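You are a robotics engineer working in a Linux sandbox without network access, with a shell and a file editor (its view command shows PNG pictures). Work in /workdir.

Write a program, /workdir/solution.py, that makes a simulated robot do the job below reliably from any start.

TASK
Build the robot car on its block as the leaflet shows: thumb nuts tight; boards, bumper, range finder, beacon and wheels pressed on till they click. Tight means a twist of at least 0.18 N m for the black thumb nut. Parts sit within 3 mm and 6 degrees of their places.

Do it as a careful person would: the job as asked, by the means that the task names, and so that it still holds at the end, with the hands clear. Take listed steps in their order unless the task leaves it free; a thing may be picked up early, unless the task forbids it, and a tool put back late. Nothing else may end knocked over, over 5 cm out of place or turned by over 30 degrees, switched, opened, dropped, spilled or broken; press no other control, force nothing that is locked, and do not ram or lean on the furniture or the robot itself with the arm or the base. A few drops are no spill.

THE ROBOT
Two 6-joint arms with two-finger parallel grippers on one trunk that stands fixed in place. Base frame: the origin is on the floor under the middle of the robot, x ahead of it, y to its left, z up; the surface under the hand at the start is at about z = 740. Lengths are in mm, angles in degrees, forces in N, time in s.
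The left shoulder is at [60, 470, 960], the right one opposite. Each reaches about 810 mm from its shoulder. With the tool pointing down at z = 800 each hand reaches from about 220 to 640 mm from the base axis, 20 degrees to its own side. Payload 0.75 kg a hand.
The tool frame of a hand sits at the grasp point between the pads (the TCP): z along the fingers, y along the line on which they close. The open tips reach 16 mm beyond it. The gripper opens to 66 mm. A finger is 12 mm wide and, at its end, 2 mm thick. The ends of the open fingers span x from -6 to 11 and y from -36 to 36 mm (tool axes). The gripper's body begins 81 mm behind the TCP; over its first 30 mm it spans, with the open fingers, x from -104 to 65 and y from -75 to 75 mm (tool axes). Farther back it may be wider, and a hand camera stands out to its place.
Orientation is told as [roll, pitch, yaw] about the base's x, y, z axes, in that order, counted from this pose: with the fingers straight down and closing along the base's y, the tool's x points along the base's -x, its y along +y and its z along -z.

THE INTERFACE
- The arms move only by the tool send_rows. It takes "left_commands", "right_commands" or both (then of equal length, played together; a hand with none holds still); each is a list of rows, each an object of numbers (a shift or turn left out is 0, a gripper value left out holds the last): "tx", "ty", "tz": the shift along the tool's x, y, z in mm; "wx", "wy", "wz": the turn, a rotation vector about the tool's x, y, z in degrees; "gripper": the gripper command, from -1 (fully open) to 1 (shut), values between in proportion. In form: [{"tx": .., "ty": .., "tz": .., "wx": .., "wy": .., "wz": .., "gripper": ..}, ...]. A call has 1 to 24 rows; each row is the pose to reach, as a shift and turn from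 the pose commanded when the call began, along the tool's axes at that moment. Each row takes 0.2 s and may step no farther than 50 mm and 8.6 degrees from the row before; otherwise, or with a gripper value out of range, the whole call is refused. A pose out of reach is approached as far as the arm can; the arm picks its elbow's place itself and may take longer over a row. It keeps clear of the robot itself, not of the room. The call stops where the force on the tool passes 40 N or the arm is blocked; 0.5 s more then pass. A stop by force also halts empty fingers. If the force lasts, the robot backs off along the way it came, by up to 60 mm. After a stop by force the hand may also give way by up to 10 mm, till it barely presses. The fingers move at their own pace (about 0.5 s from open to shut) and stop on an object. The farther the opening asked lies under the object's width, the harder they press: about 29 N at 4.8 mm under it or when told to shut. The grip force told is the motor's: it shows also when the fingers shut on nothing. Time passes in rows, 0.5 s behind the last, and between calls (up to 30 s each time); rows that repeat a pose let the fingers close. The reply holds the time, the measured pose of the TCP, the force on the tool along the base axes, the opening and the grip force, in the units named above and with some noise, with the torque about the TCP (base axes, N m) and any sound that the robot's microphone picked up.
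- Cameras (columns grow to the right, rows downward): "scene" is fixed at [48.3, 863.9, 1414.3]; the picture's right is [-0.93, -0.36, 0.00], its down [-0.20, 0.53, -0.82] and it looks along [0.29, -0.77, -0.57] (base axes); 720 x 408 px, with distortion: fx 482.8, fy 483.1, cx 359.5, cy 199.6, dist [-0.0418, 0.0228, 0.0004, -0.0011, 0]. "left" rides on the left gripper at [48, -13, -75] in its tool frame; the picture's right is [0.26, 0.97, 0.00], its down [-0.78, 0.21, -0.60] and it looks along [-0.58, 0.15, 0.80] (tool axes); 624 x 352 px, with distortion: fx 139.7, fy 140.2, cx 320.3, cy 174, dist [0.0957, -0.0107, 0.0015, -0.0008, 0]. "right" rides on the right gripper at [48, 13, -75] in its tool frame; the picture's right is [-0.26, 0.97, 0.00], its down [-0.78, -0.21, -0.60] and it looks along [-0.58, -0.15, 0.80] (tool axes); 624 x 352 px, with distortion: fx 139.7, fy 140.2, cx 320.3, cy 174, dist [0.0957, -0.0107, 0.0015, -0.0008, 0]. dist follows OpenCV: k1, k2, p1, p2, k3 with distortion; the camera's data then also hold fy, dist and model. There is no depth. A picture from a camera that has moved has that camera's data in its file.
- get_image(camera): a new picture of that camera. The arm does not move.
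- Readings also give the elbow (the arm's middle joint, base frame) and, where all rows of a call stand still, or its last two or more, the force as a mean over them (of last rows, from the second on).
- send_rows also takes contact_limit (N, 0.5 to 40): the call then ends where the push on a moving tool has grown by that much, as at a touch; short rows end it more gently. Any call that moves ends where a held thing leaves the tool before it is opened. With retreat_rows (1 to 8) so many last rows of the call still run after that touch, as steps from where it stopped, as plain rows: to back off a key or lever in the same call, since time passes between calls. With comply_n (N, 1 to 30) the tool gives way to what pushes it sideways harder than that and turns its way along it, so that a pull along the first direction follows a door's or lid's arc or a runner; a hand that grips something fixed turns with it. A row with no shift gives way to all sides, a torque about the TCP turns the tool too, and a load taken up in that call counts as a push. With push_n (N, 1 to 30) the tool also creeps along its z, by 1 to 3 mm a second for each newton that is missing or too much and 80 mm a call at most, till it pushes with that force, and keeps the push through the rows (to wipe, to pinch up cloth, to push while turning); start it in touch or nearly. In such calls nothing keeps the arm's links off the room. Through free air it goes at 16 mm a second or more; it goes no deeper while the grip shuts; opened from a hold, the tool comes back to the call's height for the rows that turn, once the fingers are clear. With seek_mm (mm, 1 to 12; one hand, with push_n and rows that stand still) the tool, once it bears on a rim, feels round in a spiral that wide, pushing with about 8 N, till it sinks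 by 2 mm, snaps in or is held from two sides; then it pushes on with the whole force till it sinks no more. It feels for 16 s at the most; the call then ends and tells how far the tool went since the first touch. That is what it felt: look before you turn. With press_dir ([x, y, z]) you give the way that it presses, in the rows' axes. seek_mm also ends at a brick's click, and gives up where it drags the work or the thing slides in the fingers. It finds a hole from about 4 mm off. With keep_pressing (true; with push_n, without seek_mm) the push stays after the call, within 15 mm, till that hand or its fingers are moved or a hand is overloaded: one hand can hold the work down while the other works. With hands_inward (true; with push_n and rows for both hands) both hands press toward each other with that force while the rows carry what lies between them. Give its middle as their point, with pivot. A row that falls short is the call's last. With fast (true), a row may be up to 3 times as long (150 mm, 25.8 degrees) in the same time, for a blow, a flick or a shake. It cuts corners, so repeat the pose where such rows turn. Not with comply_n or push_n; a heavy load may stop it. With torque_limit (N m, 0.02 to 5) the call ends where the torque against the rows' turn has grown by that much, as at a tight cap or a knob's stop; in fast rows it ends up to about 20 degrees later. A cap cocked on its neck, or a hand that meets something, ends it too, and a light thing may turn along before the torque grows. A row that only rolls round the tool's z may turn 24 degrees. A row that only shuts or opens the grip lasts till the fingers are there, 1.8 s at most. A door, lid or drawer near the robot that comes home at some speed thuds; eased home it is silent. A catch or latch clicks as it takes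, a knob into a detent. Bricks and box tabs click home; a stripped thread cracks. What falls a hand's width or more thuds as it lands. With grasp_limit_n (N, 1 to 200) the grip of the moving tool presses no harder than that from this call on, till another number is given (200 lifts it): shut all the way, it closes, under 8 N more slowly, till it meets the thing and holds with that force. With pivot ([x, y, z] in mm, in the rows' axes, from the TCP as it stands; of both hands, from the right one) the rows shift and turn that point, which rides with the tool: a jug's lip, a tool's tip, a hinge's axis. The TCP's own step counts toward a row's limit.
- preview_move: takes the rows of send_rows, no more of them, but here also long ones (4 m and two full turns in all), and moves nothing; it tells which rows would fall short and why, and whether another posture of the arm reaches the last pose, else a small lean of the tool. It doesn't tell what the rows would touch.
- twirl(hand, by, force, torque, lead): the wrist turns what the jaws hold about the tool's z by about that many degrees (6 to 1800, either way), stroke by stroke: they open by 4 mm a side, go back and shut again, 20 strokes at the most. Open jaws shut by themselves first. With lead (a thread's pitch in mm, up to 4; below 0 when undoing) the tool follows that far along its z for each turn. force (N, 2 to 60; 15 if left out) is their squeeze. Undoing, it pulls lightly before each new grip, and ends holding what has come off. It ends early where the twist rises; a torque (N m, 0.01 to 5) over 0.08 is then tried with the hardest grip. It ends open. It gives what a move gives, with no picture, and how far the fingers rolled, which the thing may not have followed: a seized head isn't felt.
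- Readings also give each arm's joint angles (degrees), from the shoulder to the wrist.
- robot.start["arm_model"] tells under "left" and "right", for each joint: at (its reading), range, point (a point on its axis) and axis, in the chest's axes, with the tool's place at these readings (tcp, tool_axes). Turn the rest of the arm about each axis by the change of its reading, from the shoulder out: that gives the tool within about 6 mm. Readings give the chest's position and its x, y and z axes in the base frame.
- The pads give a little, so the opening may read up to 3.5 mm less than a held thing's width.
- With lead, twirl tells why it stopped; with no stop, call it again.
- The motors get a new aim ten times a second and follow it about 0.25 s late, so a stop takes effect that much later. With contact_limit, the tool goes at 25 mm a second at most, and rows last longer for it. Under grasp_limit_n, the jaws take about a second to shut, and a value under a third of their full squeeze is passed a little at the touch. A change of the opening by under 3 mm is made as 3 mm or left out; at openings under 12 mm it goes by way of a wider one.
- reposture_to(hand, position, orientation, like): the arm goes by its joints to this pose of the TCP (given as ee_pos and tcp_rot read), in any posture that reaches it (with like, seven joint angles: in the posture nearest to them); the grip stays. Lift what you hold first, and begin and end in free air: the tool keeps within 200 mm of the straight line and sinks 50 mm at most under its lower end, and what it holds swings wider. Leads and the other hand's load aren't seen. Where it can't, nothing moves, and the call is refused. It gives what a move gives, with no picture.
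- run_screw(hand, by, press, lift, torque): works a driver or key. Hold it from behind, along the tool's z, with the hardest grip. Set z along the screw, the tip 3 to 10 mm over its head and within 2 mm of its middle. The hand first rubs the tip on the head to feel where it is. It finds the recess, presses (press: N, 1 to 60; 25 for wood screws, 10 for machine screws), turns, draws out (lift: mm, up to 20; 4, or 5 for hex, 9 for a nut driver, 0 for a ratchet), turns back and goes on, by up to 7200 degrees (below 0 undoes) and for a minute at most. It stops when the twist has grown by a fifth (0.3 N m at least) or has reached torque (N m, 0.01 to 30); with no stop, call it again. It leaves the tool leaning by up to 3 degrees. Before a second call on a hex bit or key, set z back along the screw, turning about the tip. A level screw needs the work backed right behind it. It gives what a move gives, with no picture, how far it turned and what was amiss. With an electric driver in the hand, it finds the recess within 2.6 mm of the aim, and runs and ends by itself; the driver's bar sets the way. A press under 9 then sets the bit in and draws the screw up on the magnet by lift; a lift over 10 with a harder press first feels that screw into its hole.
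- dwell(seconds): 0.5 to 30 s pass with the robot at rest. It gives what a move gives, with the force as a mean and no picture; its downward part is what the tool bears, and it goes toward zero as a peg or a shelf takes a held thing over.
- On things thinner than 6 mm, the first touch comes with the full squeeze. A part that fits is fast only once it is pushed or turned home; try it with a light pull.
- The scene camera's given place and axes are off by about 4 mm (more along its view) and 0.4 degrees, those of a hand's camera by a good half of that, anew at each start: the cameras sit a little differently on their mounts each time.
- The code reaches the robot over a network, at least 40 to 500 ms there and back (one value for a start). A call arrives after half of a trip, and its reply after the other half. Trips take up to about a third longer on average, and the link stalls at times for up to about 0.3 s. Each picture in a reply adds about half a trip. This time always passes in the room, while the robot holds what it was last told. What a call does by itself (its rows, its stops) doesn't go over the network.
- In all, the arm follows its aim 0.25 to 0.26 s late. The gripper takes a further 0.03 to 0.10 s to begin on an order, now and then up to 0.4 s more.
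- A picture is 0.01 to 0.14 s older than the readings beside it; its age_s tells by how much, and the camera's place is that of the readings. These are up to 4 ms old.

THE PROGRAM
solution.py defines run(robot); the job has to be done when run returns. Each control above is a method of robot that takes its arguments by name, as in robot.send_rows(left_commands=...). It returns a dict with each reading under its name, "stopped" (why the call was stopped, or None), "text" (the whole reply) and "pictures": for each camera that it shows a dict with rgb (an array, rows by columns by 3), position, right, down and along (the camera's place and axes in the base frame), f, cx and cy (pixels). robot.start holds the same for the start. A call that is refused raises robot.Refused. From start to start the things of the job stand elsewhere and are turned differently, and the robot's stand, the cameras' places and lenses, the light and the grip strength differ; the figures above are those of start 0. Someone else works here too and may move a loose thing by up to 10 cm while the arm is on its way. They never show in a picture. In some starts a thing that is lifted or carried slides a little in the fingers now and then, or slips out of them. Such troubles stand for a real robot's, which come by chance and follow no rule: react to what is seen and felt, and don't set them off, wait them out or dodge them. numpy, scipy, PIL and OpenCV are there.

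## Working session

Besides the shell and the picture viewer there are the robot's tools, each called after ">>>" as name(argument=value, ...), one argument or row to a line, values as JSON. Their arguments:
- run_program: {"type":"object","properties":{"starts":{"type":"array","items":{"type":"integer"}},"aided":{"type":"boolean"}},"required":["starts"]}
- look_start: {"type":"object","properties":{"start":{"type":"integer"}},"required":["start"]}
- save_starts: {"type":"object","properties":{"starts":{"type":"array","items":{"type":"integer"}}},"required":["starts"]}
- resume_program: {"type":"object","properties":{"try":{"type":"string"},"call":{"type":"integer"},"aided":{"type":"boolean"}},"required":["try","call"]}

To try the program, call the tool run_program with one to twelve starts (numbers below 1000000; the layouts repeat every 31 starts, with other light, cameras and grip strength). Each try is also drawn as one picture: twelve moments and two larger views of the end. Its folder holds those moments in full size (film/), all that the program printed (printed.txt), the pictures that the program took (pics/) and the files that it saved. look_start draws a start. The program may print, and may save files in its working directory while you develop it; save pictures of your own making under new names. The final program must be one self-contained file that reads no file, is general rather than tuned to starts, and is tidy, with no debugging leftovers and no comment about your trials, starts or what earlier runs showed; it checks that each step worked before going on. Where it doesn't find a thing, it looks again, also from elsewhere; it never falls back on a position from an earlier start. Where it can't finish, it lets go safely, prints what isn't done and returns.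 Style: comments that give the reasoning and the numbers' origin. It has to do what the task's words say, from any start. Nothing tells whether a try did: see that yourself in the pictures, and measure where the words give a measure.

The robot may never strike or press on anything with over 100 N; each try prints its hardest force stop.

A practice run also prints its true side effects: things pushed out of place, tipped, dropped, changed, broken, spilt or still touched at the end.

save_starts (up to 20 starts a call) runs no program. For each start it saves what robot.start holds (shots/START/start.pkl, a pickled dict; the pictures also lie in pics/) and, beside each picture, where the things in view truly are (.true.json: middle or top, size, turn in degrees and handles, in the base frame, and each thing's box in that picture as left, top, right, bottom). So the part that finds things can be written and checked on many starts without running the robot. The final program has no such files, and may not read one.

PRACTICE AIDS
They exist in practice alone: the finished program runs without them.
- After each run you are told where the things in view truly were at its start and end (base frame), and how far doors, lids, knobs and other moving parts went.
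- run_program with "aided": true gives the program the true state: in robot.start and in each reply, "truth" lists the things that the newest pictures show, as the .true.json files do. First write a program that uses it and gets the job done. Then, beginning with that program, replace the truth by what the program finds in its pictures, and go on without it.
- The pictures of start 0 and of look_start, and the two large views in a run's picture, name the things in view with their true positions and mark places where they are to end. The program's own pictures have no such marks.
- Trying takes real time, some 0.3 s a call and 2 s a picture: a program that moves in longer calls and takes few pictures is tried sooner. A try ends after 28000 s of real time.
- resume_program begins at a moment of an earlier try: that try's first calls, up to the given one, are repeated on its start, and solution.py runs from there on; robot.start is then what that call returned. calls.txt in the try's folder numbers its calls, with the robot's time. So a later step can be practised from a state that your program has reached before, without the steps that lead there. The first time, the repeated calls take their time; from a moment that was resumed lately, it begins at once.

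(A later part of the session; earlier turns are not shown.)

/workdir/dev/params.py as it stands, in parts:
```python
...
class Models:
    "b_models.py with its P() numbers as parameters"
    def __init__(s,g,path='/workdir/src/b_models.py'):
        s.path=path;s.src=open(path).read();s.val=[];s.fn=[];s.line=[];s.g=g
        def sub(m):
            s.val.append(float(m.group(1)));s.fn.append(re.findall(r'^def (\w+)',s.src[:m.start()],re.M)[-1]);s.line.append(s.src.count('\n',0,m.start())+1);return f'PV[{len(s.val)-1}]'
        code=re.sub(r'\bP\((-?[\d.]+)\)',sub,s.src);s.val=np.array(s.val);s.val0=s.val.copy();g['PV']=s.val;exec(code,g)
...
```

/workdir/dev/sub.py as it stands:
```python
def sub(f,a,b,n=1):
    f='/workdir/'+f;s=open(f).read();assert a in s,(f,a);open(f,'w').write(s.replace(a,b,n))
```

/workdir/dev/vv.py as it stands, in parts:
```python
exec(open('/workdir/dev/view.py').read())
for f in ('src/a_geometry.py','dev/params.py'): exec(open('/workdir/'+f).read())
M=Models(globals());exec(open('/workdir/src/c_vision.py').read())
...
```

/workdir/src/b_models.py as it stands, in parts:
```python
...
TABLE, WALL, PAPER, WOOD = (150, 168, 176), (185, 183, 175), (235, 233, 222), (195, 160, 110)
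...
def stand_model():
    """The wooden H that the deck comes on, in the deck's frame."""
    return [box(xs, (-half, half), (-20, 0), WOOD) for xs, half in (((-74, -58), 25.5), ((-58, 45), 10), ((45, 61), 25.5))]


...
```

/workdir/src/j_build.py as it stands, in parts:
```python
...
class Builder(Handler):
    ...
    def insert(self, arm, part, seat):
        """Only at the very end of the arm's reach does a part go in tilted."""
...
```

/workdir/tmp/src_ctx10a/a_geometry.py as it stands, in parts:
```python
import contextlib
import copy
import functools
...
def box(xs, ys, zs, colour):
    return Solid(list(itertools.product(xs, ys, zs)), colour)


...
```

```bash
cd /workdir && cat src/i_move.py
```

```text
# ----------------------------------------------------------------------------------------------
# Handling: taking a part up, carrying it and letting it go.
# ----------------------------------------------------------------------------------------------

ROOM = 20.0             # mm kept from everything on a long move; the joints trail by up to half of it
ARC_STEPS = 25          # poses at which that is checked
RAISE = np.array([0, -1, 0.5, 0, 0, 0])     # so much elbow with the shoulder takes a low hand straight up
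MOVED = 125.0           # mm round its place in which a part is looked for first: it may be moved by 100
# Six-steps in the tool's axes: how a part sits off in the jaws as a rule (it can pivot about y), and how
# it may have slid along the pads or been wrenched round.
IN_GRIP = np.array([0.7, 0.4, 0.5, 0.5, 2, 0.7])
SLIDES = grid(evenly(9, 1.5), [0], evenly(9, 1.5) + 3, [0], evenly(15, 3), [0])
WRENCHES = grid([0], [0], evenly(1.5, 1.5), evenly(9, 1.5), evenly(3, 3), evenly(9, 1.5))
# Six-steps in the room's axes: how a part may have come to lie on a rim.
SHIFTS = grid(evenly(6, 1.5), evenly(6, 1.5), evenly(7.5, 1.5) + 1.5, [0], [0], [0])
TILTS = grid([0], [0], evenly(3, 1.5), evenly(12, 4), evenly(12, 4), evenly(15, 3))


SHOWS = 0.55            # worth and agreement together: 0.6 to 1.5 for the part itself


def spokes(wheel, e):
    """Above 0 if a picture speaks for spokes on a wheel's +y side. On their side a ring round the hub is light
    and dark five times: that makes up over half of its changes, and under a fifth on the other side."""
    side = np.sign(apply(inverse(wheel.T), e.view.camera.T[:3, 3])[1])
    ring = apply(wheel.T, np.insert(circle((0, 0), 15, 40), 1, 11 * side, axis=1))
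    index, shows = e.pixels(apply(inverse(e.view.camera.T), ring))
    power = np.abs(np.fft.rfft(e.view.image.sum(2).take(index))) ** 2
    return side * shows.all() * (power[5] / (power[2:12].sum() + 1) - 0.35)


def attitudes(part, sieve, lead):
    """How a part may lie that has about this outline: poses to fit from, their spreads, and a little
    extra for the likelier ones, which are on a face."""
    alike = sorted((sieve.near(apply(lead @ G, part.middle), [(lead @ G)[:3, :3]]) for G in part.overturns()),
                   key=lambda variant: -variant[0])
    lying = [sieve.near(apply(lead, part.middle), [turn(Z * yaw) @ R for yaw in range(0, 360, 15)]) for R in part.rests]
    found = [(T, (4, 4, 4, 8, 8, 8), 0.0) for _, T in alike[:4] + lying[:2]]
    for _, part.T in alike[:8] + lying:
        (R, tilt), centre = part.nearest_rest(), part.centre()
        T, on_table = shifted(part.resting(R), centre * (1, 1, 0)), part.raised() < 8
        if tilt < 35:
            found.append((T, ON_TABLE, 0.05) if on_table else
                         (shifted(T, centre - apply(T, part.middle)), (4, 4, 4, 3, 3, 8), 0.02))
    return found


def arcs(arm, goal):
    """Paths on which the joints turn evenly, raised at one end or both, with their heights; the lowest first."""
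    t, paths = np.linspace(0, 1, ARC_STEPS), []
    direct = np.linspace(arm.q, arm.joints(goal), ARC_STEPS)
    heights, raised = (np.array([forward(arm.side, q)[2, 3] for q in direct + RAISE * by]) for by in (0, 10))
    for first, last in itertools.product((0, 3, 6, 9, 12, 16, 21, 27, 35), repeat=2):
        waits = np.minimum((first / 25, last / 25), 0.25)
        share, lift = np.interp(t, (waits[0], 1 - waits[1]), (0, 1)), np.interp(t, (0, 0.3, 0.7, 1), (0, first, last, 0))
        rise = np.interp(share, t, heights) + lift / 10 * np.interp(share, t, raised - heights)
        path = arm.q + np.outer(share, direct[-1] - arm.q) + np.outer(lift, RAISE)
        paths.append((0.8 * rise.max() + 0.2 * rise.mean(), np.clip(path, *LIMITS)))
    return sorted(paths, key=lambda p: p[0])


def clearly_better(agreement, than):
    return agreement > 1.3 * than + 0.05


class Handler(Bench):

    def obstacles(self, but=None):
        return [node for node in self.known() + self.unseen if node is not but]

    def use(self, arm):
        """Make room for this arm."""
        for other in self.arms:
            if other is not arm and norm(other.tool.T[:3, 3] - station(other.side, *PARKED)[:3, 3]) > 60:
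                self.travel(other, station(other.side, *PARKED))

    def travel(self, arm, goal, width=None):
        """Go to a pose by a low arc that keeps clear."""
        points, obstacles = hand_points(max(arm.width, width or 0))[0][::2], self.obstacles(arm.held)
        if arm.held:
            points = np.vstack([points, apply(arm.held.T, np.vstack([arm.held.corners, arm.held.skin[0]]))])

        def room(q):
            return min(clearance(obstacles, apply(arm.true_pose(q), points), 0.0, ROOM), arm.over_platform(q, points) + 8)

        def lack(q):
            """The share of the room that is missing; near the ends little more is wanted than they have."""
            wanted = min([ROOM] + [has - 2 + 0.15 * norm(arm.true_pose(q)[:3, 3] - place) for place, has in ends])
            return (wanted - room(q)) / (max(wanted, 0) + 4)

        ends = [(T[:3, 3], room(arm.joints(T))) for T in (arm.tool.T, goal)]
        best, order = (np.inf, None), list(range(ARC_STEPS))
        for height, path in arcs(arm, goal):
            cost = height / 1200                # a tenth of the room is worth 120 mm of height
            for k in order:
                if (cost := max(cost, height / 1200 + lack(path[k]))) >= best[0]:
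                    order.sort(key=lambda other: abs(other - k))      # the next arc may well fail there too
                    break
            best = min(best, (cost, path), key=lambda b: b[0])
        note("travel", arm.side, max(map(lack, best[1])), room(max(best[1], key=lack)), arm.tool.T[:3, 3].round(), goal[:3, 3].round()) if max(map(lack, best[1])) > 0.07 else None
        self.check(arm, arm.follow(best[1], width=width))

    def check(self, arm, stopped):
        if arm.held and arm.width < 5:
            raise Failed(f"the {arm.held.name} fell out of the jaws")
        if stopped:
            raise Failed(f"the {arm.side} arm was stopped ({stopped})")

    def go(self, arm, goal, pace=0.4, free=True):
        self.check(arm, arm.follow(arm.line(goal), pace, free=free))

    # Looking.

    def scene(self, arm, part):
        return self.with_last(part) + arm.fingers

    def inspect(self, arm, part, reaches=(6, 3), view=None):
        """Fit the tool and this part to a picture. Returns how well the part agrees."""
        view = view or arm.view()
        wanted = [node for node in self.car() + [self.studs] if node is not part] + [part]
        before, was = arm.tool.T, part.T  # dev
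        agreement = arm.sight(view, self.scene(arm, part), [part], wanted, reaches)
        debug(self, arm, view, self.scene(arm, part), part, agreement, before, was)
        return agreement[part][0]

    def jostle(self, part, views, nodes):
        """Fit a part that may lie askew on something, near where it is taken to be."""
        for view, steps in itertools.product(views[:1], (SHIFTS, TILTS)):
            snap(view, nodes, [part], part, steps @ adjoint(inverse(part.world()) @ pose(part.centre())).T, 20)
        part.expect((2, 2, 2, 4, 4, 4), pose(part.centre()))
        return fit(views, nodes, [part], [part], (6, 4, 3))[part][0]

    def around(self, place, radius, pitch=4):
        cells = lattice((-radius, radius), (-radius, radius), pitch)
        return cells[np.linalg.norm(cells, axis=1) <= radius] + (*place[:2], 0)

    def still_there(self, arm, part, view):
        """Whether no other place near by suits the part clearly better than the one remembered."""
        evidence = [Evidence(view, self.with_last(part)[:-1], arm.fingers)]
        remembered, places = part.T, self.around(part.centre(), MOVED) + Z * part.raised()
        stayed = self.fit_on_table(part, remembered, evidence, (12, 6, 3))
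        there = part.T
        score, T = self.guess(part, evidence, places, remembered[:3, :3])
        moved, part.T = (0, there) if T is None else self.judge(part, T, evidence)
        shift, angle = part.off(there)
        note("there?", part.name, stayed, "else", score, moved, shift, angle)
        part.T = there
        return stayed > AGREES / 2 and (moved < max(AGREES, 1.25 * stayed) or (shift < 4 and angle < 10))

    def glances(self, stops):
        """Where a hand is stopped on its way, its picture is still worth having."""
        evidence = []
        for arm, T in stops:
            with contextlib.suppress(Failed):
                self.use(arm)
                self.travel(arm, T, FULLY_OPEN)
            evidence.append(self.glance(arm))
        return evidence

    def round_about(self, place, away, spins):
        """Views of a place from several sides, by the nearer arm as far as it can."""
        return [(arm, T) for arm in sorted(self.arms, key=lambda a: norm(SHOULDERS[a.side] - place))
                for T in self.viewpoints(arm, place, away, spins, beside=60)][:len(spins)]

    def close_looks(self, part, place):
        return self.glances(self.round_about(place, 20 + part.radius, (-135, -45, 45, 135)))

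    def leads(self, part, evidence, spots):
        """Poses over these spots of the table, on it or on something, where something unknown shows."""
        spots = spots[(spots[:, 0] > TABLE_AREA[0][0])]
        cells = np.vstack([spots + Z * (TABLE_TOP + z) for z in range(6, 140, 6)])
        cells = cells[oddness(evidence, cells) > 0.6]
        room = np.min([distance(node.solids, apply(inverse(node.world()), cells))
                       for node in self.known() if node is not self.leaflet], 0)
        cells = cells[(room > 2) & (room < part.radius)]
        return Sieve(evidence, part).leads(cells) if len(cells) else []

    def look_for(self, part):
        """Look round the place where a part was last, then over the whole table, and closely at
        what may be the part."""
        part.attach(None)
        part.found, part.votes, evidence, last, tried = False, 0.0, [], part.T, []
        place = part.centre() * (1, 1, 0) + Z * (TABLE_TOP + 20)
        for stops, spots in ((self.round_about(place, 170, (-120, 0, 120)), self.around(place, 1.5 * MOVED, 6)),
                             ([(arm, station(arm.side, *s)) for arm in self.arms for s in SURVEY],
                              lattice(*TABLE_AREA, 6) + Y * self.chassis.T[1, 3])):
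            evidence += self.glances(stops)
            most = len(tried) + 3
            for T in self.leads(part, evidence, spots):
                lead = apply(T, part.middle)
                if len(tried) < most and all(norm(lead - other) > 30 for other in tried):
                    tried.append(lead)
                    if self.examine(part, lead, last):
                        return
        part.T = last
        raise Failed(f"the {part.name} can't be found")

    def examine(self, part, place, last):
        """Look at a place from four sides. Returns whether the part is there, and leaves it as it lies.
        Turned over, it may look much the same; then it is rather taken to have its old side up."""
        close = self.close_looks(part, place)
        views, sieve, best = [e.view for e in close], Sieve(close, part), (0, last)
        for lead in self.leads(part, close, self.around(place, 25))[:1]:
            for part.T, spread, likely in attitudes(part, sieve, lead):
                part.expect(spread, pose(part.centre()))
                agreement = fit(views, self.with_last(part), [part], [part], (8, 5, 3))[part][0]
                worth = sieve.worth(part.T[None, :3, :3], part.centre()[None])[0]
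                gap = clearance(self.known(), apply(part.T, np.vstack([part.corners, part.skin[0]])))
                likely += part.T[2, :3] @ (0.04 * last[2, :3] + 0.01 * Z) - 0.04 * np.clip(abs(gap) - 1.5, 0, 6)
                note("examine", part.name, worth, agreement, likely, part.centre().round(), part.T[2, :3].round(1)) if worth + agreement + likely > best[0] - 0.1 else None
                if agreement > AGREES / 2 and worth + agreement > SHOWS and abs(gap) < 8:
                    best = max(best, (worth + agreement + likely, part.T), key=lambda b: b[0])
        part.T, part.found = part.levelled(best[1]), best[0] > 0
        if part.found:
            self.tell_ends(part, views, self.with_last(part))
        note("lies", part.name, part.found, part.centre().round(), part.T[2, :3].round(2), part.raised())
        return part.found

    def tell_ends(self, part, views, nodes):
        """Weigh the details that tell a part from itself half turned. Returns whether it was taken rightly."""
        if part.alike is not None and part.votes < np.inf:
            part.votes += sum(rather(view, nodes, part, part.T @ part.alike) for view in views)
            note("FLIP" if part.votes < 0 else "votes", part.votes / 1e4)
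        if part.votes < 0:
            part.T, part.votes = part.T @ part.alike, -part.votes
            return False
        return True

    def face_out(self, wheel):
        """Look squarely at the sides of a wheel, and tell its pose so that its spokes will face outward."""
        def size(stop):
            """How large its +y side shows: 1 if squarely from 100 mm."""
            eye = apply(inverse(wheel.T) @ stop[1], stop[0].camera.T[:3, 3])
            return 100 * eye[1] / (eye @ eye)

        stops = sorted(((arm, T) for arm in self.arms for beside in (0, 100) for T in
                        self.viewpoints(arm, wheel.centre(), 25, range(0, 360, 30), beside=beside)), key=size)
        evidence = self.glances([stop for stop in stops[:1] + stops[-1:] if abs(size(stop)) > 0.2])
        wheel.expect(ON_TABLE, pose(wheel.centre()))
        fit([e.view for e in evidence], self.with_last(wheel), [wheel], [wheel], (5, 3))
        note("spokes", np.array([spokes(wheel, e) * wheel.out[1] for e in evidence]))
        if sum(spokes(wheel, e) for e in evidence) * wheel.out[1] < -0.1:      # as a rule it stands the right way round
            wheel.T = wheel.T @ overturn(0)
        wheel.votes = np.inf

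    def watch(self, arm, share=1.0):
        """See how the held part sits in the jaws. One picture hardly tells how far it has gone along the
        camera's view, so a slide is rather taken to go the way of its weight."""
        part, pinch = arm.held, arm.tool.T @ pose(PINCH)
        if part.grip.rough:
            return
        view, nodes, was = arm.view(), self.scene(arm, part), part.T
        play = IN_GRIP + (0, 0, 0, part.grip.slant / 3, 0, 0)
        part.expect(play, pinch)
        (still, points), moved = fit([view], nodes, [part], [part], (5, 3))[part], []
        for steps, looser in ((SLIDES, (1.5, 1, 2, 1, 3, 1)), (WRENCHES, (1, 1, 1, 4, 1, 3))):
            part.T, shifts = was, steps[:, :3] @ pinch[:3, :3].T
            odds = 1 - 0.025 * np.linalg.norm(shifts[:, :2], axis=1) - 0.005 * np.abs(shifts[:, 2])
            snap(view, nodes, [part], part, steps @ adjoint(inverse(part.world()) @ pinch).T, 28, odds)
            part.expect(play * looser, pinch)
            moved.append((fit([view], nodes, [part], [part], (8, 5, 3))[part][0], part.T))
        agreement, part.T = max(moved, key=lambda m: m[0])
        if (agreement - still) * np.sqrt(points) <= 1.8:       # the looser fit gains up to 1.3 by chance
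            part.T = was
        note("SLID", part.name, still, np.array([m[0] for m in moved]), step_of(inverse(pose(PINCH)) @ part.T @ inverse(was) @ pose(PINCH)), arm.width) if part.T is not was else None
        part.expect(play * share, pinch)
        if self.inspect(arm, part, (5, 3), view) < AGREES / 2:
            raise Failed(f"the {part.name} doesn't show where it should be in the jaws")

    # Gripping and letting go.

    def approach(self, leg):
        """Bring the hand over the part and look. Returns whether it lies the way round that was planned for."""
        arm, part = leg.arm, leg.part
        part.T = leg.start
        self.use(arm)
        self.travel(arm, backed(part.T @ leg.grip.T, STANDOFF), leg.grip.opening)
        view = arm.view()
        if not self.still_there(arm, part, view):
            raise Failed(f"the {part.name} isn't where it was")
        part.expect(ON_TABLE, pose(part.centre()))
        self.inspect(arm, part, view=view)
        return self.tell_ends(part, [view], self.scene(arm, part))

    def pick(self, arm, part, grip):
        self.go(arm, backed(part.T @ grip.T, 16))
        part.expect((1.5, 1.5, 0.3, 0.2, 0.2, 2), pose(part.centre()))
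        if self.inspect(arm, part) < AGREES / 2:
            raise Failed(f"the {part.name} isn't where it was")
        arm.settle(backed(part.T @ grip.T, 16), (1, 1, 3), PINCH, 3)
        arm.settle(part.T @ grip.T, (1.2, 1.2, 1.0), PINCH, 4)
        note("gripping", part.name, arm.miss(part.T @ grip.T, PINCH))
        if part is self.deck:                 # the tips go down on it, to get all the height of the guides
            self.go(arm, shifted(part.T @ grip.T, -Z * 3), 0.2, free=False)
        arm.grip(0)
        note("width", arm.width, grip.width)
        if not (7 if grip.rough else grip.width - 5.7) < arm.width < grip.width + 2.3:      # the pads give by 1.7
            raise Failed(f"the jaws didn't get the {part.name}")
        lift = LIFT if part.raised() < 30 else max(LIFT, part.entry + HOVER)      # off the car, clear of its stud
        # The jaws have centred it and turned it square to themselves.
        six = step_of(inverse(arm.tool.T) @ part.T @ grip.T) * (1, 0, 1, 0, 1, 0)
        part.T, part.parent, part.grip, arm.held = step(six) @ inverse(grip.shut), arm.tool, grip, part
        self.go(arm, shifted(arm.tool.T, Z * lift))
        self.watch(arm)

    def holding(self, arm, T):
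        """The tool's pose at which the held part has the pose T."""
        return T @ inverse(arm.held.T)

    def has_room(self, arm, T):
        """Whether the hand can put the part there as it really holds it."""
        tool = self.holding(arm, T)
        room = clearance(self.obstacles(arm.held), apply(tool, hand_points(arm.width)[0]))
        note("room", room, arm.joints(tool)) if room < 0.5 or arm.slack(tool) < 0.7 else None
        return arm.slack(tool) > 0.1 and room > -1.5

    def let_go(self, arm, opening, parent=None):
        """The arm eases off first, or it would spring away and take the part along."""
        arm.relax()
        if arm.held:
            arm.held.attach(parent)
        arm.held = None
        arm.grip(opening)
        arm.follow(arm.line(backed(arm.tool.T, STANDOFF)), 0.4)

    def set_down(self, arm, T):
        part = arm.held
        self.travel(arm, self.holding(arm, shifted(T, Z * LIFT)))
        self.watch(arm)
        self.go(arm, self.holding(arm, shifted(T, -Z * 1.5)), 0.25, free=False)
        self.let_go(arm, max(arm.width + 14, part.grip.opening))
        part.T, part.found = T, not part.grip.rough
        if part.found:
            part.expect(ON_TABLE, pose(part.centre()))
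            self.inspect(arm, part, (8, 5, 3))
```

```bash
cd /workdir && cat src/j_build.py
```

```text
# ----------------------------------------------------------------------------------------------
# Building.
# ----------------------------------------------------------------------------------------------

# A part goes in from about 1 mm off, and the arm scatters by half of that.
# The third number turns it, by so many mm at its ends.
PECKS = [(0, 0, 0), (0, 0, 0), *[(*p, 0) for p in circle((0, 0), 1.1, 6)[[0, 3, 1, 4, 2, 5]]], (0, 0, 1), (0, 0, -1),
         *[(*p, k % 3 - 1) for k, p in enumerate(circle((0, 0), 2.1, 11)[np.arange(11) * 4 % 11])]]
TIGHT = 0.18            # N m, from the task
IN_SEAT = (0.7, 0.7, 0.3, 0.2, 0.2, 2)        # the play that guides and studs leave a part
MOST_TILT = 4.0         # degrees at which a part still goes into guides that leave it 2 mm
MOST_LEGS, MOST_TROUBLES = 24, 8              # for one part


def tilted(T, angle):
    return [pose(T[:3, 3], turn((x, y, 0)) @ T[:3, :3]) for x, y in circle((0, 0), angle, 8)]


class Builder(Handler):

    def __init__(self, robot):
        super().__init__(robot)
        self.done, self.leg = [], None

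    def seat(self, part):
        """What goes on the deck goes where the deck really is."""
        on_deck = self.deck.fitted and part.seat[2, 3] == DECK_TOP and not part.thread
        return (self.deck.world() @ inverse(self.deck.seat) if on_deck else self.chassis.T) @ part.seat

    def next_leg(self, part):
        """If a loose part leaves no room for a grip, that part is taken out of the way first."""
        seats, obstacles = part.twins(self.seat(part)), self.obstacles(part)
        loose = [p for p in self.parts if p in obstacles and not p.fitted]
        for goals in (seats, [T for seat in seats for T in tilted(seat, MOST_TILT)]):
            if leg := plan(self.arms, part, goals, obstacles):
                return leg
            if wish := plan(self.arms, part, goals, [node for node in obstacles if node not in loose]):
                for other in loose:
                    if np.isinf(crowding(part, wish.start, wish.grip, False, [other])):
                        if leg := plan(self.arms, other, [], self.obstacles(other)):
                            return leg
        raise Failed(f"no hand has the reach and the room for the {part.name}")

    def install(self, part):
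        """After any trouble the hand is freed and the part looked for anew."""
        handled, troubles = part, 0
        for _ in range(MOST_LEGS):
            self.leg = None
            try:
                for lost in (handled, part):
                    if not lost.found:
                        self.look_for(lost)
                if part.axis[1] and not part.votes:
                    self.face_out(part)
                leg = self.leg = self.next_leg(part)
                handled = leg.part
                note("leg", handled.name, leg.arm.side, leg.cost, leg.last, "lean", [round(np.degrees(np.arccos(-(T @ leg.grip.T)[2, 2].clip(-1, 1)))) for T in (leg.start, leg.end)], apply(leg.grip.T, PINCH), "slant", leg.grip.slant, "ROUGH" * leg.grip.rough)
                if self.approach(leg):
                    self.pick(leg.arm, leg.part, leg.grip)
                    if leg.last:
                        return self.insert(leg.arm, part, part.twin(self.seat(part), leg.end))
                    self.set_down(leg.arm, leg.end)
            except Failed as trouble:
                print(f"Trouble: {trouble}.")
                note("TROUBLE", trouble)
                if self.leg and self.leg.arm.held and self.leg.arm.width > 5:      # it didn't go in, held like that
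                    handled.distrust(self.leg.grip)
                if self.leg:
                    self.withdraw(self.leg)
                handled.found, troubles = False, troubles + (1 if self.leg else 3)      # a search is thorough
                if troubles >= MOST_TROUBLES:
                    break
        raise Failed(f"the {part.name} couldn't be fitted")

    def withdraw(self, leg):
        """Free the hand: a part that it still holds goes back to where it was taken from."""
        arm, part = leg.arm, leg.arm.held
        if part and arm.width > 5:
            try:
                self.go(arm, shifted(arm.tool.T, part.out * (part.entry + HOVER)), 0.25, free=False)
                return self.set_down(arm, leg.start)
            except Failed as trouble:
                print(f"Trouble: {trouble}.")
                note("TROUBLE in withdrawing", trouble)
        self.let_go(arm, max(arm.width + RELEASE, leg.grip.opening))

    def pecks(self, arm, seat, mouth=(0, 0, 0)):
        """Lower the held part again and again, each time a little beside, and yield where its mouth
        has got to. Sliding it about on the rim instead would drag the chassis along."""
        part = arm.held
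        axes, entry = np.c_[X, np.cross(part.out, X), part.out], part.entry

        def above(height, x=0.0, y=0.0, twist=0.0):
            yaw = np.degrees(twist / part.reach) * bool(part.period)
            return self.holding(arm, shifted(seat @ flat(0, 0, 0, yaw), axes @ (x, y, height)))

        def off():
            return (apply(part.world(), mouth) - apply(seat, mouth)) @ axes

        self.travel(arm, above(entry + HOVER))
        self.watch(arm, 0.4)
        for count, beside in enumerate(PECKS):
            if not self.has_room(arm, shifted(seat, part.out * 3)):
                raise Failed(f"the {part.name} has slid too far in the jaws")
            self.go(arm, above(entry + 5, *beside), 0.25)
            if count % 3 == 0:
                self.watch(arm, 0.4)
            self.go(arm, above(max(entry - 9, -2), *beside), 0.1, free=False)
            note("peck", np.array(beside), off())
            yield off()
            self.go(arm, above(entry + 10, *off()[:2], beside[2]), free=False)
        raise Failed(f"the {part.name} doesn't go in")

    def insert(self, arm, part, seat):
        """Only at the very end of the arm's reach does a part go in tilted."""
        goal = max([seat] + tilted(seat, MOST_TILT / 2) + tilted(seat, MOST_TILT),
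                   key=lambda T: min(arm.slack(self.holding(arm, shifted(T, -Z * 2))), 1.2))
        note("TILTED", turn_of(goal @ inverse(seat)), arm.slack(self.holding(arm, shifted(goal, -Z * 2)))) if goal is not seat else None
        (self.hinge if part is self.deck else self.click_in if part.push else self.lower_in)(arm, goal)
        wide = np.vstack([apply(backed(arm.tool.T, by), hand_points(part.grip.opening)[0]) for by in (0, 20, STANDOFF)])
        roomy = clearance(self.obstacles(part), wide) > 3
        self.let_go(arm, part.grip.opening if roomy else min(part.grip.opening, part.grip.width + RELEASE), self.chassis)
        self.verify(arm, part, shifted(seat, Z * part.thread))

    def lower_in(self, arm, seat):
        """Heights are known to 2.5 mm or so; a part is in once it is 4 mm under the rim."""
        part = arm.held
        for off in self.pecks(arm, seat):
            if off[2] < max(part.entry - 4, part.thread + 3.5):
                self.go(arm, self.holding(arm, shifted(seat, (*off[:2], part.thread - 3))), 0.2, free=False)
                height = part.world()[2, 3] - seat[2, 3]
                note("lowered", height)
                if height < part.thread + 4:
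                    return

    def click_in(self, arm, seat):
        """The guides are too low to tell their rim from the catch for sure, but the click tells.
        The part is pressed where it lands lower than it has so far, and now and then in any case."""
        part, clicks, rim = arm.held, arm.clicks, arm.held.entry + 0.3
        try:
            for count, off in enumerate(self.pecks(arm, seat)):
                if arm.clicks == clicks and (off[2] < rim - 1.3 or count % 4 == 3):
                    self.press(arm, part.centre(), -part.out, part.push)
                    rim = min(rim, off[2] + 0.6)
                    if arm.clicks == clicks:      # the push may have turned it in the jaws
                        self.watch(arm)
                if arm.clicks > clicks:
                    return
        except Failed:
            if arm.clicks == clicks:              # what has clicked must never be pulled at
                raise

    def press(self, arm, point, way, most):
        """Push ever harder till something clicks, then ease off."""
        start, goal, clicks = arm.q.copy(), arm.q.copy(), arm.clicks
        for force in range(9, most + 1, 4):
            last, goal = goal, start + arm.bearing(start, point, way * force)
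            stopped = arm.follow([last, goal], 0.3, free=False)
            note("press", force, arm.clicks - clicks, stopped and stopped[:60], arm.reply[arm.side + "_contact_force"])
            if stopped:                       # the robot has eased off by itself
                return
            if arm.clicks > clicks:
                break
        arm.relax()

    def hinge(self, arm, seat):
        """Thread the deck on the front stud with its rear end up, then swing that down on the other."""
        deck, front = arm.held, seat @ flat(-75, 0, 0)

        def swung(rear_up, beside=0.0):
            return front @ step((0, 0, 0, 0, -np.degrees(rear_up / 150), np.degrees(beside / 150))) @ flat(75, 0, 0)

        def over(x):
            """The height of the hole at x; the deck may tip in the jaws, so this takes a look."""
            self.watch(arm)
            note("hole", x, apply(inverse(seat) @ deck.world(), (x, 0, 0)))
            return apply(inverse(seat) @ deck.world(), (x, 0, 0))[2]

        off = next(off for off in self.pecks(arm, swung(10), (-75, 0, 0))
                   if off[2] < deck.entry - 4 and over(-75) < deck.entry - 3)
        off[2] = deck.entry - 7
        for beside in (0, 0, 1.2, -1.2, 0, 2.4, -2.4, 3.6, -3.6):
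            self.go(arm, self.holding(arm, shifted(swung(11, beside), off)), 0.2, free=False)
            self.go(arm, self.holding(arm, shifted(swung(1, beside), off)), 0.1, free=False)
            if over(75) < deck.entry - 2.5:
                return self.go(arm, self.holding(arm, shifted(seat, (*off[:2], -2.5))), 0.2, free=False)
        raise Failed("the deck doesn't go on the rear stud")

    def verify(self, arm, part, seat):
        """A part is in its seat if it has clicked, or unless it clearly shows to be raised or turned.
        One picture can mislead along its view, so a doubt is settled from round about."""
        def misfit(views, nodes):
            part.T = home
            part.expect(IN_SEAT, pose(part.centre()))
            seated = fit(views, nodes, [part], [part])[part][0]
            part.T = released
            elsewhere = self.jostle(part, views, nodes)
            shift = part.centre() - apply(seat, part.middle)
            yaw = np.radians(turn_of(inverse(seat) @ part.world())[2]) * bool(part.period)
            note("placed", part.name, seated, "else", elsewhere, shift, np.degrees(yaw))
            return clearly_better(elsewhere, max(seated, 0.75 * AGREES)) * max(shift[2], abs(yaw) * part.reach)

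        view, released, seat = arm.view(), part.T, part.twin(seat, part.world())
        part.T = inverse(self.chassis.T) @ seat
        part.expect(IN_SEAT, pose(part.centre()))
        self.inspect(arm, part, view=view)
        home = part.T
        if not part.push and misfit([view], self.scene(arm, part)) > 2.5:
            if (off := misfit([e.view for e in self.close_looks(part, part.centre())], self.with_last(part))) > 2.5:
                raise Failed(f"the {part.name} sits {off:.0f} mm high or askew")
        part.T, part.fitted = home, True

    def tighten(self, nut):
        """Whether a nut has gone down only shows from the side."""
        way = stroke(self.arms, nut, self.seat(nut), self.obstacles(nut))
        if way is None:
            raise Failed(f"no hand has room to turn the {nut.name}")
        arm, grip, yaws = way
        for _ in range(4):
            try:
                self.screw(nut, arm, grip, yaws)
                for T in itertools.islice(self.viewpoints(arm, nut.centre(), 60, (0, 40, -40), 40), 1):
                    self.travel(arm, T)
                return self.verify(arm, nut, self.seat(nut))
            except Failed as trouble:
                print(f"Trouble: {trouble}.")
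                note("TROUBLE", trouble)
                self.let_go(arm, grip.width + 14)
        raise Failed(f"the {nut.name} isn't tight")

    def screw(self, nut, arm, grip, yaws):
        """Run a nut down stroke by stroke, counting its turns, then turn on till the jaws slip, which they
        do at 0.4 N m or so."""
        seat, opening, longest = self.seat(nut), grip.width + NUT_PLAY, yaws[0] - yaws[-1]

        def height():
            return nut.T[2, 3] - DECK_TOP

        def sink(by):
            nut.T = shifted(nut.seat, Z * np.clip(height() - by, 0, nut.thread))

        def tools(span):
            """Aimed 1 mm low, so that the hand never lifts the car by the nut."""
            return np.array([seat @ flat(0, 0, height() - 1, yaw) @ grip.T for yaw in yaws if yaw <= yaws[-1] + span])

        def swing(span, width, pieces=1, **options):
            """Go back with open jaws, then clockwise. Returns the torque read after each piece."""
            path, twists = arm.joints(tools(span)), []
            back = arm.joints(tools(longest))[::-1]
            back = back[np.abs(back - arm.q).sum(1).argmin():len(path)]
            self.check(arm, arm.follow(np.vstack([arm.q, back[1:], path[0]]), width=opening))
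            for piece in np.array_split(path[1:], pieces):
                stopped = arm.follow(np.vstack([arm.q, piece]), width=width, free=False, **options)
                twists.append(np.nan if stopped else arm.reply[arm.side + "_wrist_torque"][2])
            note(span, stopped and stopped[:70], height(), arm.width, np.array(twists), arm.miss(tools(span)[-1], PINCH))
            if arm.width < grip.width - 4:
                raise Failed(f"the jaws missed the {nut.name}")
            return np.array(twists)

        sink(0)
        note("stroke", arm.side, np.degrees(np.arccos(-grip.T[2, 2])), yaws[0], yaws[-1], height())
        self.use(arm)
        self.travel(arm, backed(tools(0)[0], STANDOFF), opening)
        self.sight_car(arm, arm.view())
        arm.settle(tools(0)[0], (1.2, 1.2, 1.5), PINCH, 3)
        count = 0
        while height() > 0.4:
            # In a long stroke the jaws would walk off a tight nut, so the last turns stop at a rising twist.
            span, count = min(longest, max(height() * 360 - 100, 36)), count + 1
            if np.isnan(swing(span, 0, **({"torque_limit": 0.15} if height() < 2.5 else {}))[0]):
                break
            sink(span / 360)
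            if count % (1 + 280 // longest) == 0:
                self.sight_car(arm, arm.view())
        # The torque that is read holds the joints' friction; strokes with open jaws tell how much at most.
        # The knurl makes the jaws' hold rise and fall every 30 degrees, so it is read thrice a stroke.
        friction, twists = np.nanmax([0, *swing(36, opening, 3), *swing(36, opening, 3)]), [0, 0, 0]
        while len(twists) < 1100 // min(longest, 36) and sorted(twists)[-3] < 1.5 * TIGHT:
            twists.append(np.nan_to_num(swing(36, 0, 3) - friction).max())
            sink(min(longest, 36) / 360)
        note("twists", np.array(twists))
        self.let_go(arm, opening)
        if sorted(twists)[-2] < TIGHT:
            raise Failed(f"the {nut.name} didn't get tight")
        print(f"The {nut.name} took a twist of {sorted(twists)[-2]:.2f} N m.")

    def review(self):
        """Look at both ends of the finished car from both sides. Returns the outer parts that never show."""
        outside = [part for part in self.parts if part.seat[2, 3] > 30 or "wheel" in part.name or part.name == "bumper"]
        best = dict.fromkeys(outside, 0.0)
        for arm, end in itertools.product(self.arms, (-90, 40)):
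            self.use(arm)
            for T in itertools.islice(self.viewpoints(arm, self.deck.centre() + X * end, 150, (0, 30, -30), 35), 1):
                self.travel(arm, T, FULLY_OPEN)
                seen = arm.sight(arm.view(), self.known() + arm.fingers, [], self.car())
                best = {part: max(best[part], seen[part][0]) for part in outside}
        note("review", {part.name: round(agreement, 2) for part, agreement in best.items()})
        return [part for part in outside if best[part] < AGREES / 2]

    def build(self):
        self.find_all(self.survey())
        for part in self.parts:
            if not part.found:                # it would be an obstacle that isn't known
                with contextlib.suppress(Failed):
                    self.look_for(part)
        checkpoint(self, "found")  # dev
        self.assemble()  # dev

    def assemble(self):  # dev
        for part in self.parts:
            if part.fitted: continue  # dev
            self.install(part)
            if part.thread:
                self.tighten(part)
            self.done.append(part)
            checkpoint(self, part.name)  # dev
        for part in self.review():
            self.done.remove(part)

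    def rest(self):
        """Put down what a hand still holds, and take both hands away from the car, first aside and then up."""
        for arm in self.arms:
            with contextlib.suppress(Failed):
                if arm.held:
                    self.withdraw(self.leg)
                self.travel(arm, station(arm.side, *PARKED), FULLY_OPEN)
        for arm in self.arms:
            with contextlib.suppress(Failed):
                self.travel(arm, station(arm.side, *AT_EASE))


def run(robot):
    builder = Builder(robot)
    try:
        builder.build()
    except Exception as trouble:              # whatever it is, the hands have to let go safely
        print(f"Stopped: {trouble}.")
    builder.rest()
    missing = [part.name for part in builder.parts if part not in builder.done]
    print("Not done: " + ", ".join(missing) + "." if missing else "The car is built.")
```

```bash
cd /workdir && cp -r src tmp/src_ctx11a && cat dev/sub.py && grep -n "on_level\|\bRED\b" dev/*.py src/*.py | head; cat > tmp/tidy.py <<'EOF'
import sys; sys.path.insert(0,'dev')
from sub import sub
sub('src/a_geometry.py','import contextlib\n','''"""Builds the robot car on its block, in the leaflet's order.

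The hand cameras find everything: models of the kit are drawn as a camera should see them and moved till
their edges lie on those of the picture. The same fits tell where the hand truly is, which its motors don't.
For each part a planner chooses the hand and the grip, and sets the part down for a new grip where one won't
do. The part is looked at on the table, in the jaws and in its seat; one that is lost is searched for again.
"""

import contextlib
''')
sub('src/b_models.py','''    return [box(xs, (-half, half), (-20, 0), WOOD) for xs, half in (((-74, -58), 25.5), ((-58, 45), 10), ((45, 61), 25.5))]''',
'''    bars = (((-74, -58), 25.5), ((-58, 45), 10), ((45, 61), 25.5))
    return [box(xs, (-half, half), (-20, 0), WOOD) for xs, half in bars]''')
EOF
grep -n "fins = " -A1 src/b_models.py; grep -n "^RED" src/b_models.py; grep -n "stand_model" -A3 src/b_models.py | head -5
```

```text
def sub(f,a,b,n=1):
    f='/workdir/'+f;s=open(f).read();assert a in s,(f,a);open(f,'w').write(s.replace(a,b,n))
src/b_models.py:13:RED, GREEN, PURPLE, CREAM = (165, 48, 48), (52, 76, 62), (96, 66, 106), (195, 186, 155)
src/c_vision.py:32:    def on_level(self, pixels, z):
120:    fins = [((tips, spine), (y - 0.55, y + 0.55)) for y in np.linspace(-sink, sink, 6)] + [((spine, P(-7.3)), (-sink, sink))]
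121-    diodes, near, far = (P(-13.9), P(1)), P(14.9), P(18.7)
13:RED, GREEN, PURPLE, CREAM = (165, 48, 48), (52, 76, 62), (96, 66, 106), (195, 186, 155)
80:def stand_model():
81-    """The wooden H that the deck comes on, in the deck's frame."""
82-    return [box(xs, (-half, half), (-20, 0), WOOD) for xs, half in (((-74, -58), 25.5), ((-58, 45), 10), ((45, 61), 25.5))]
83-
```

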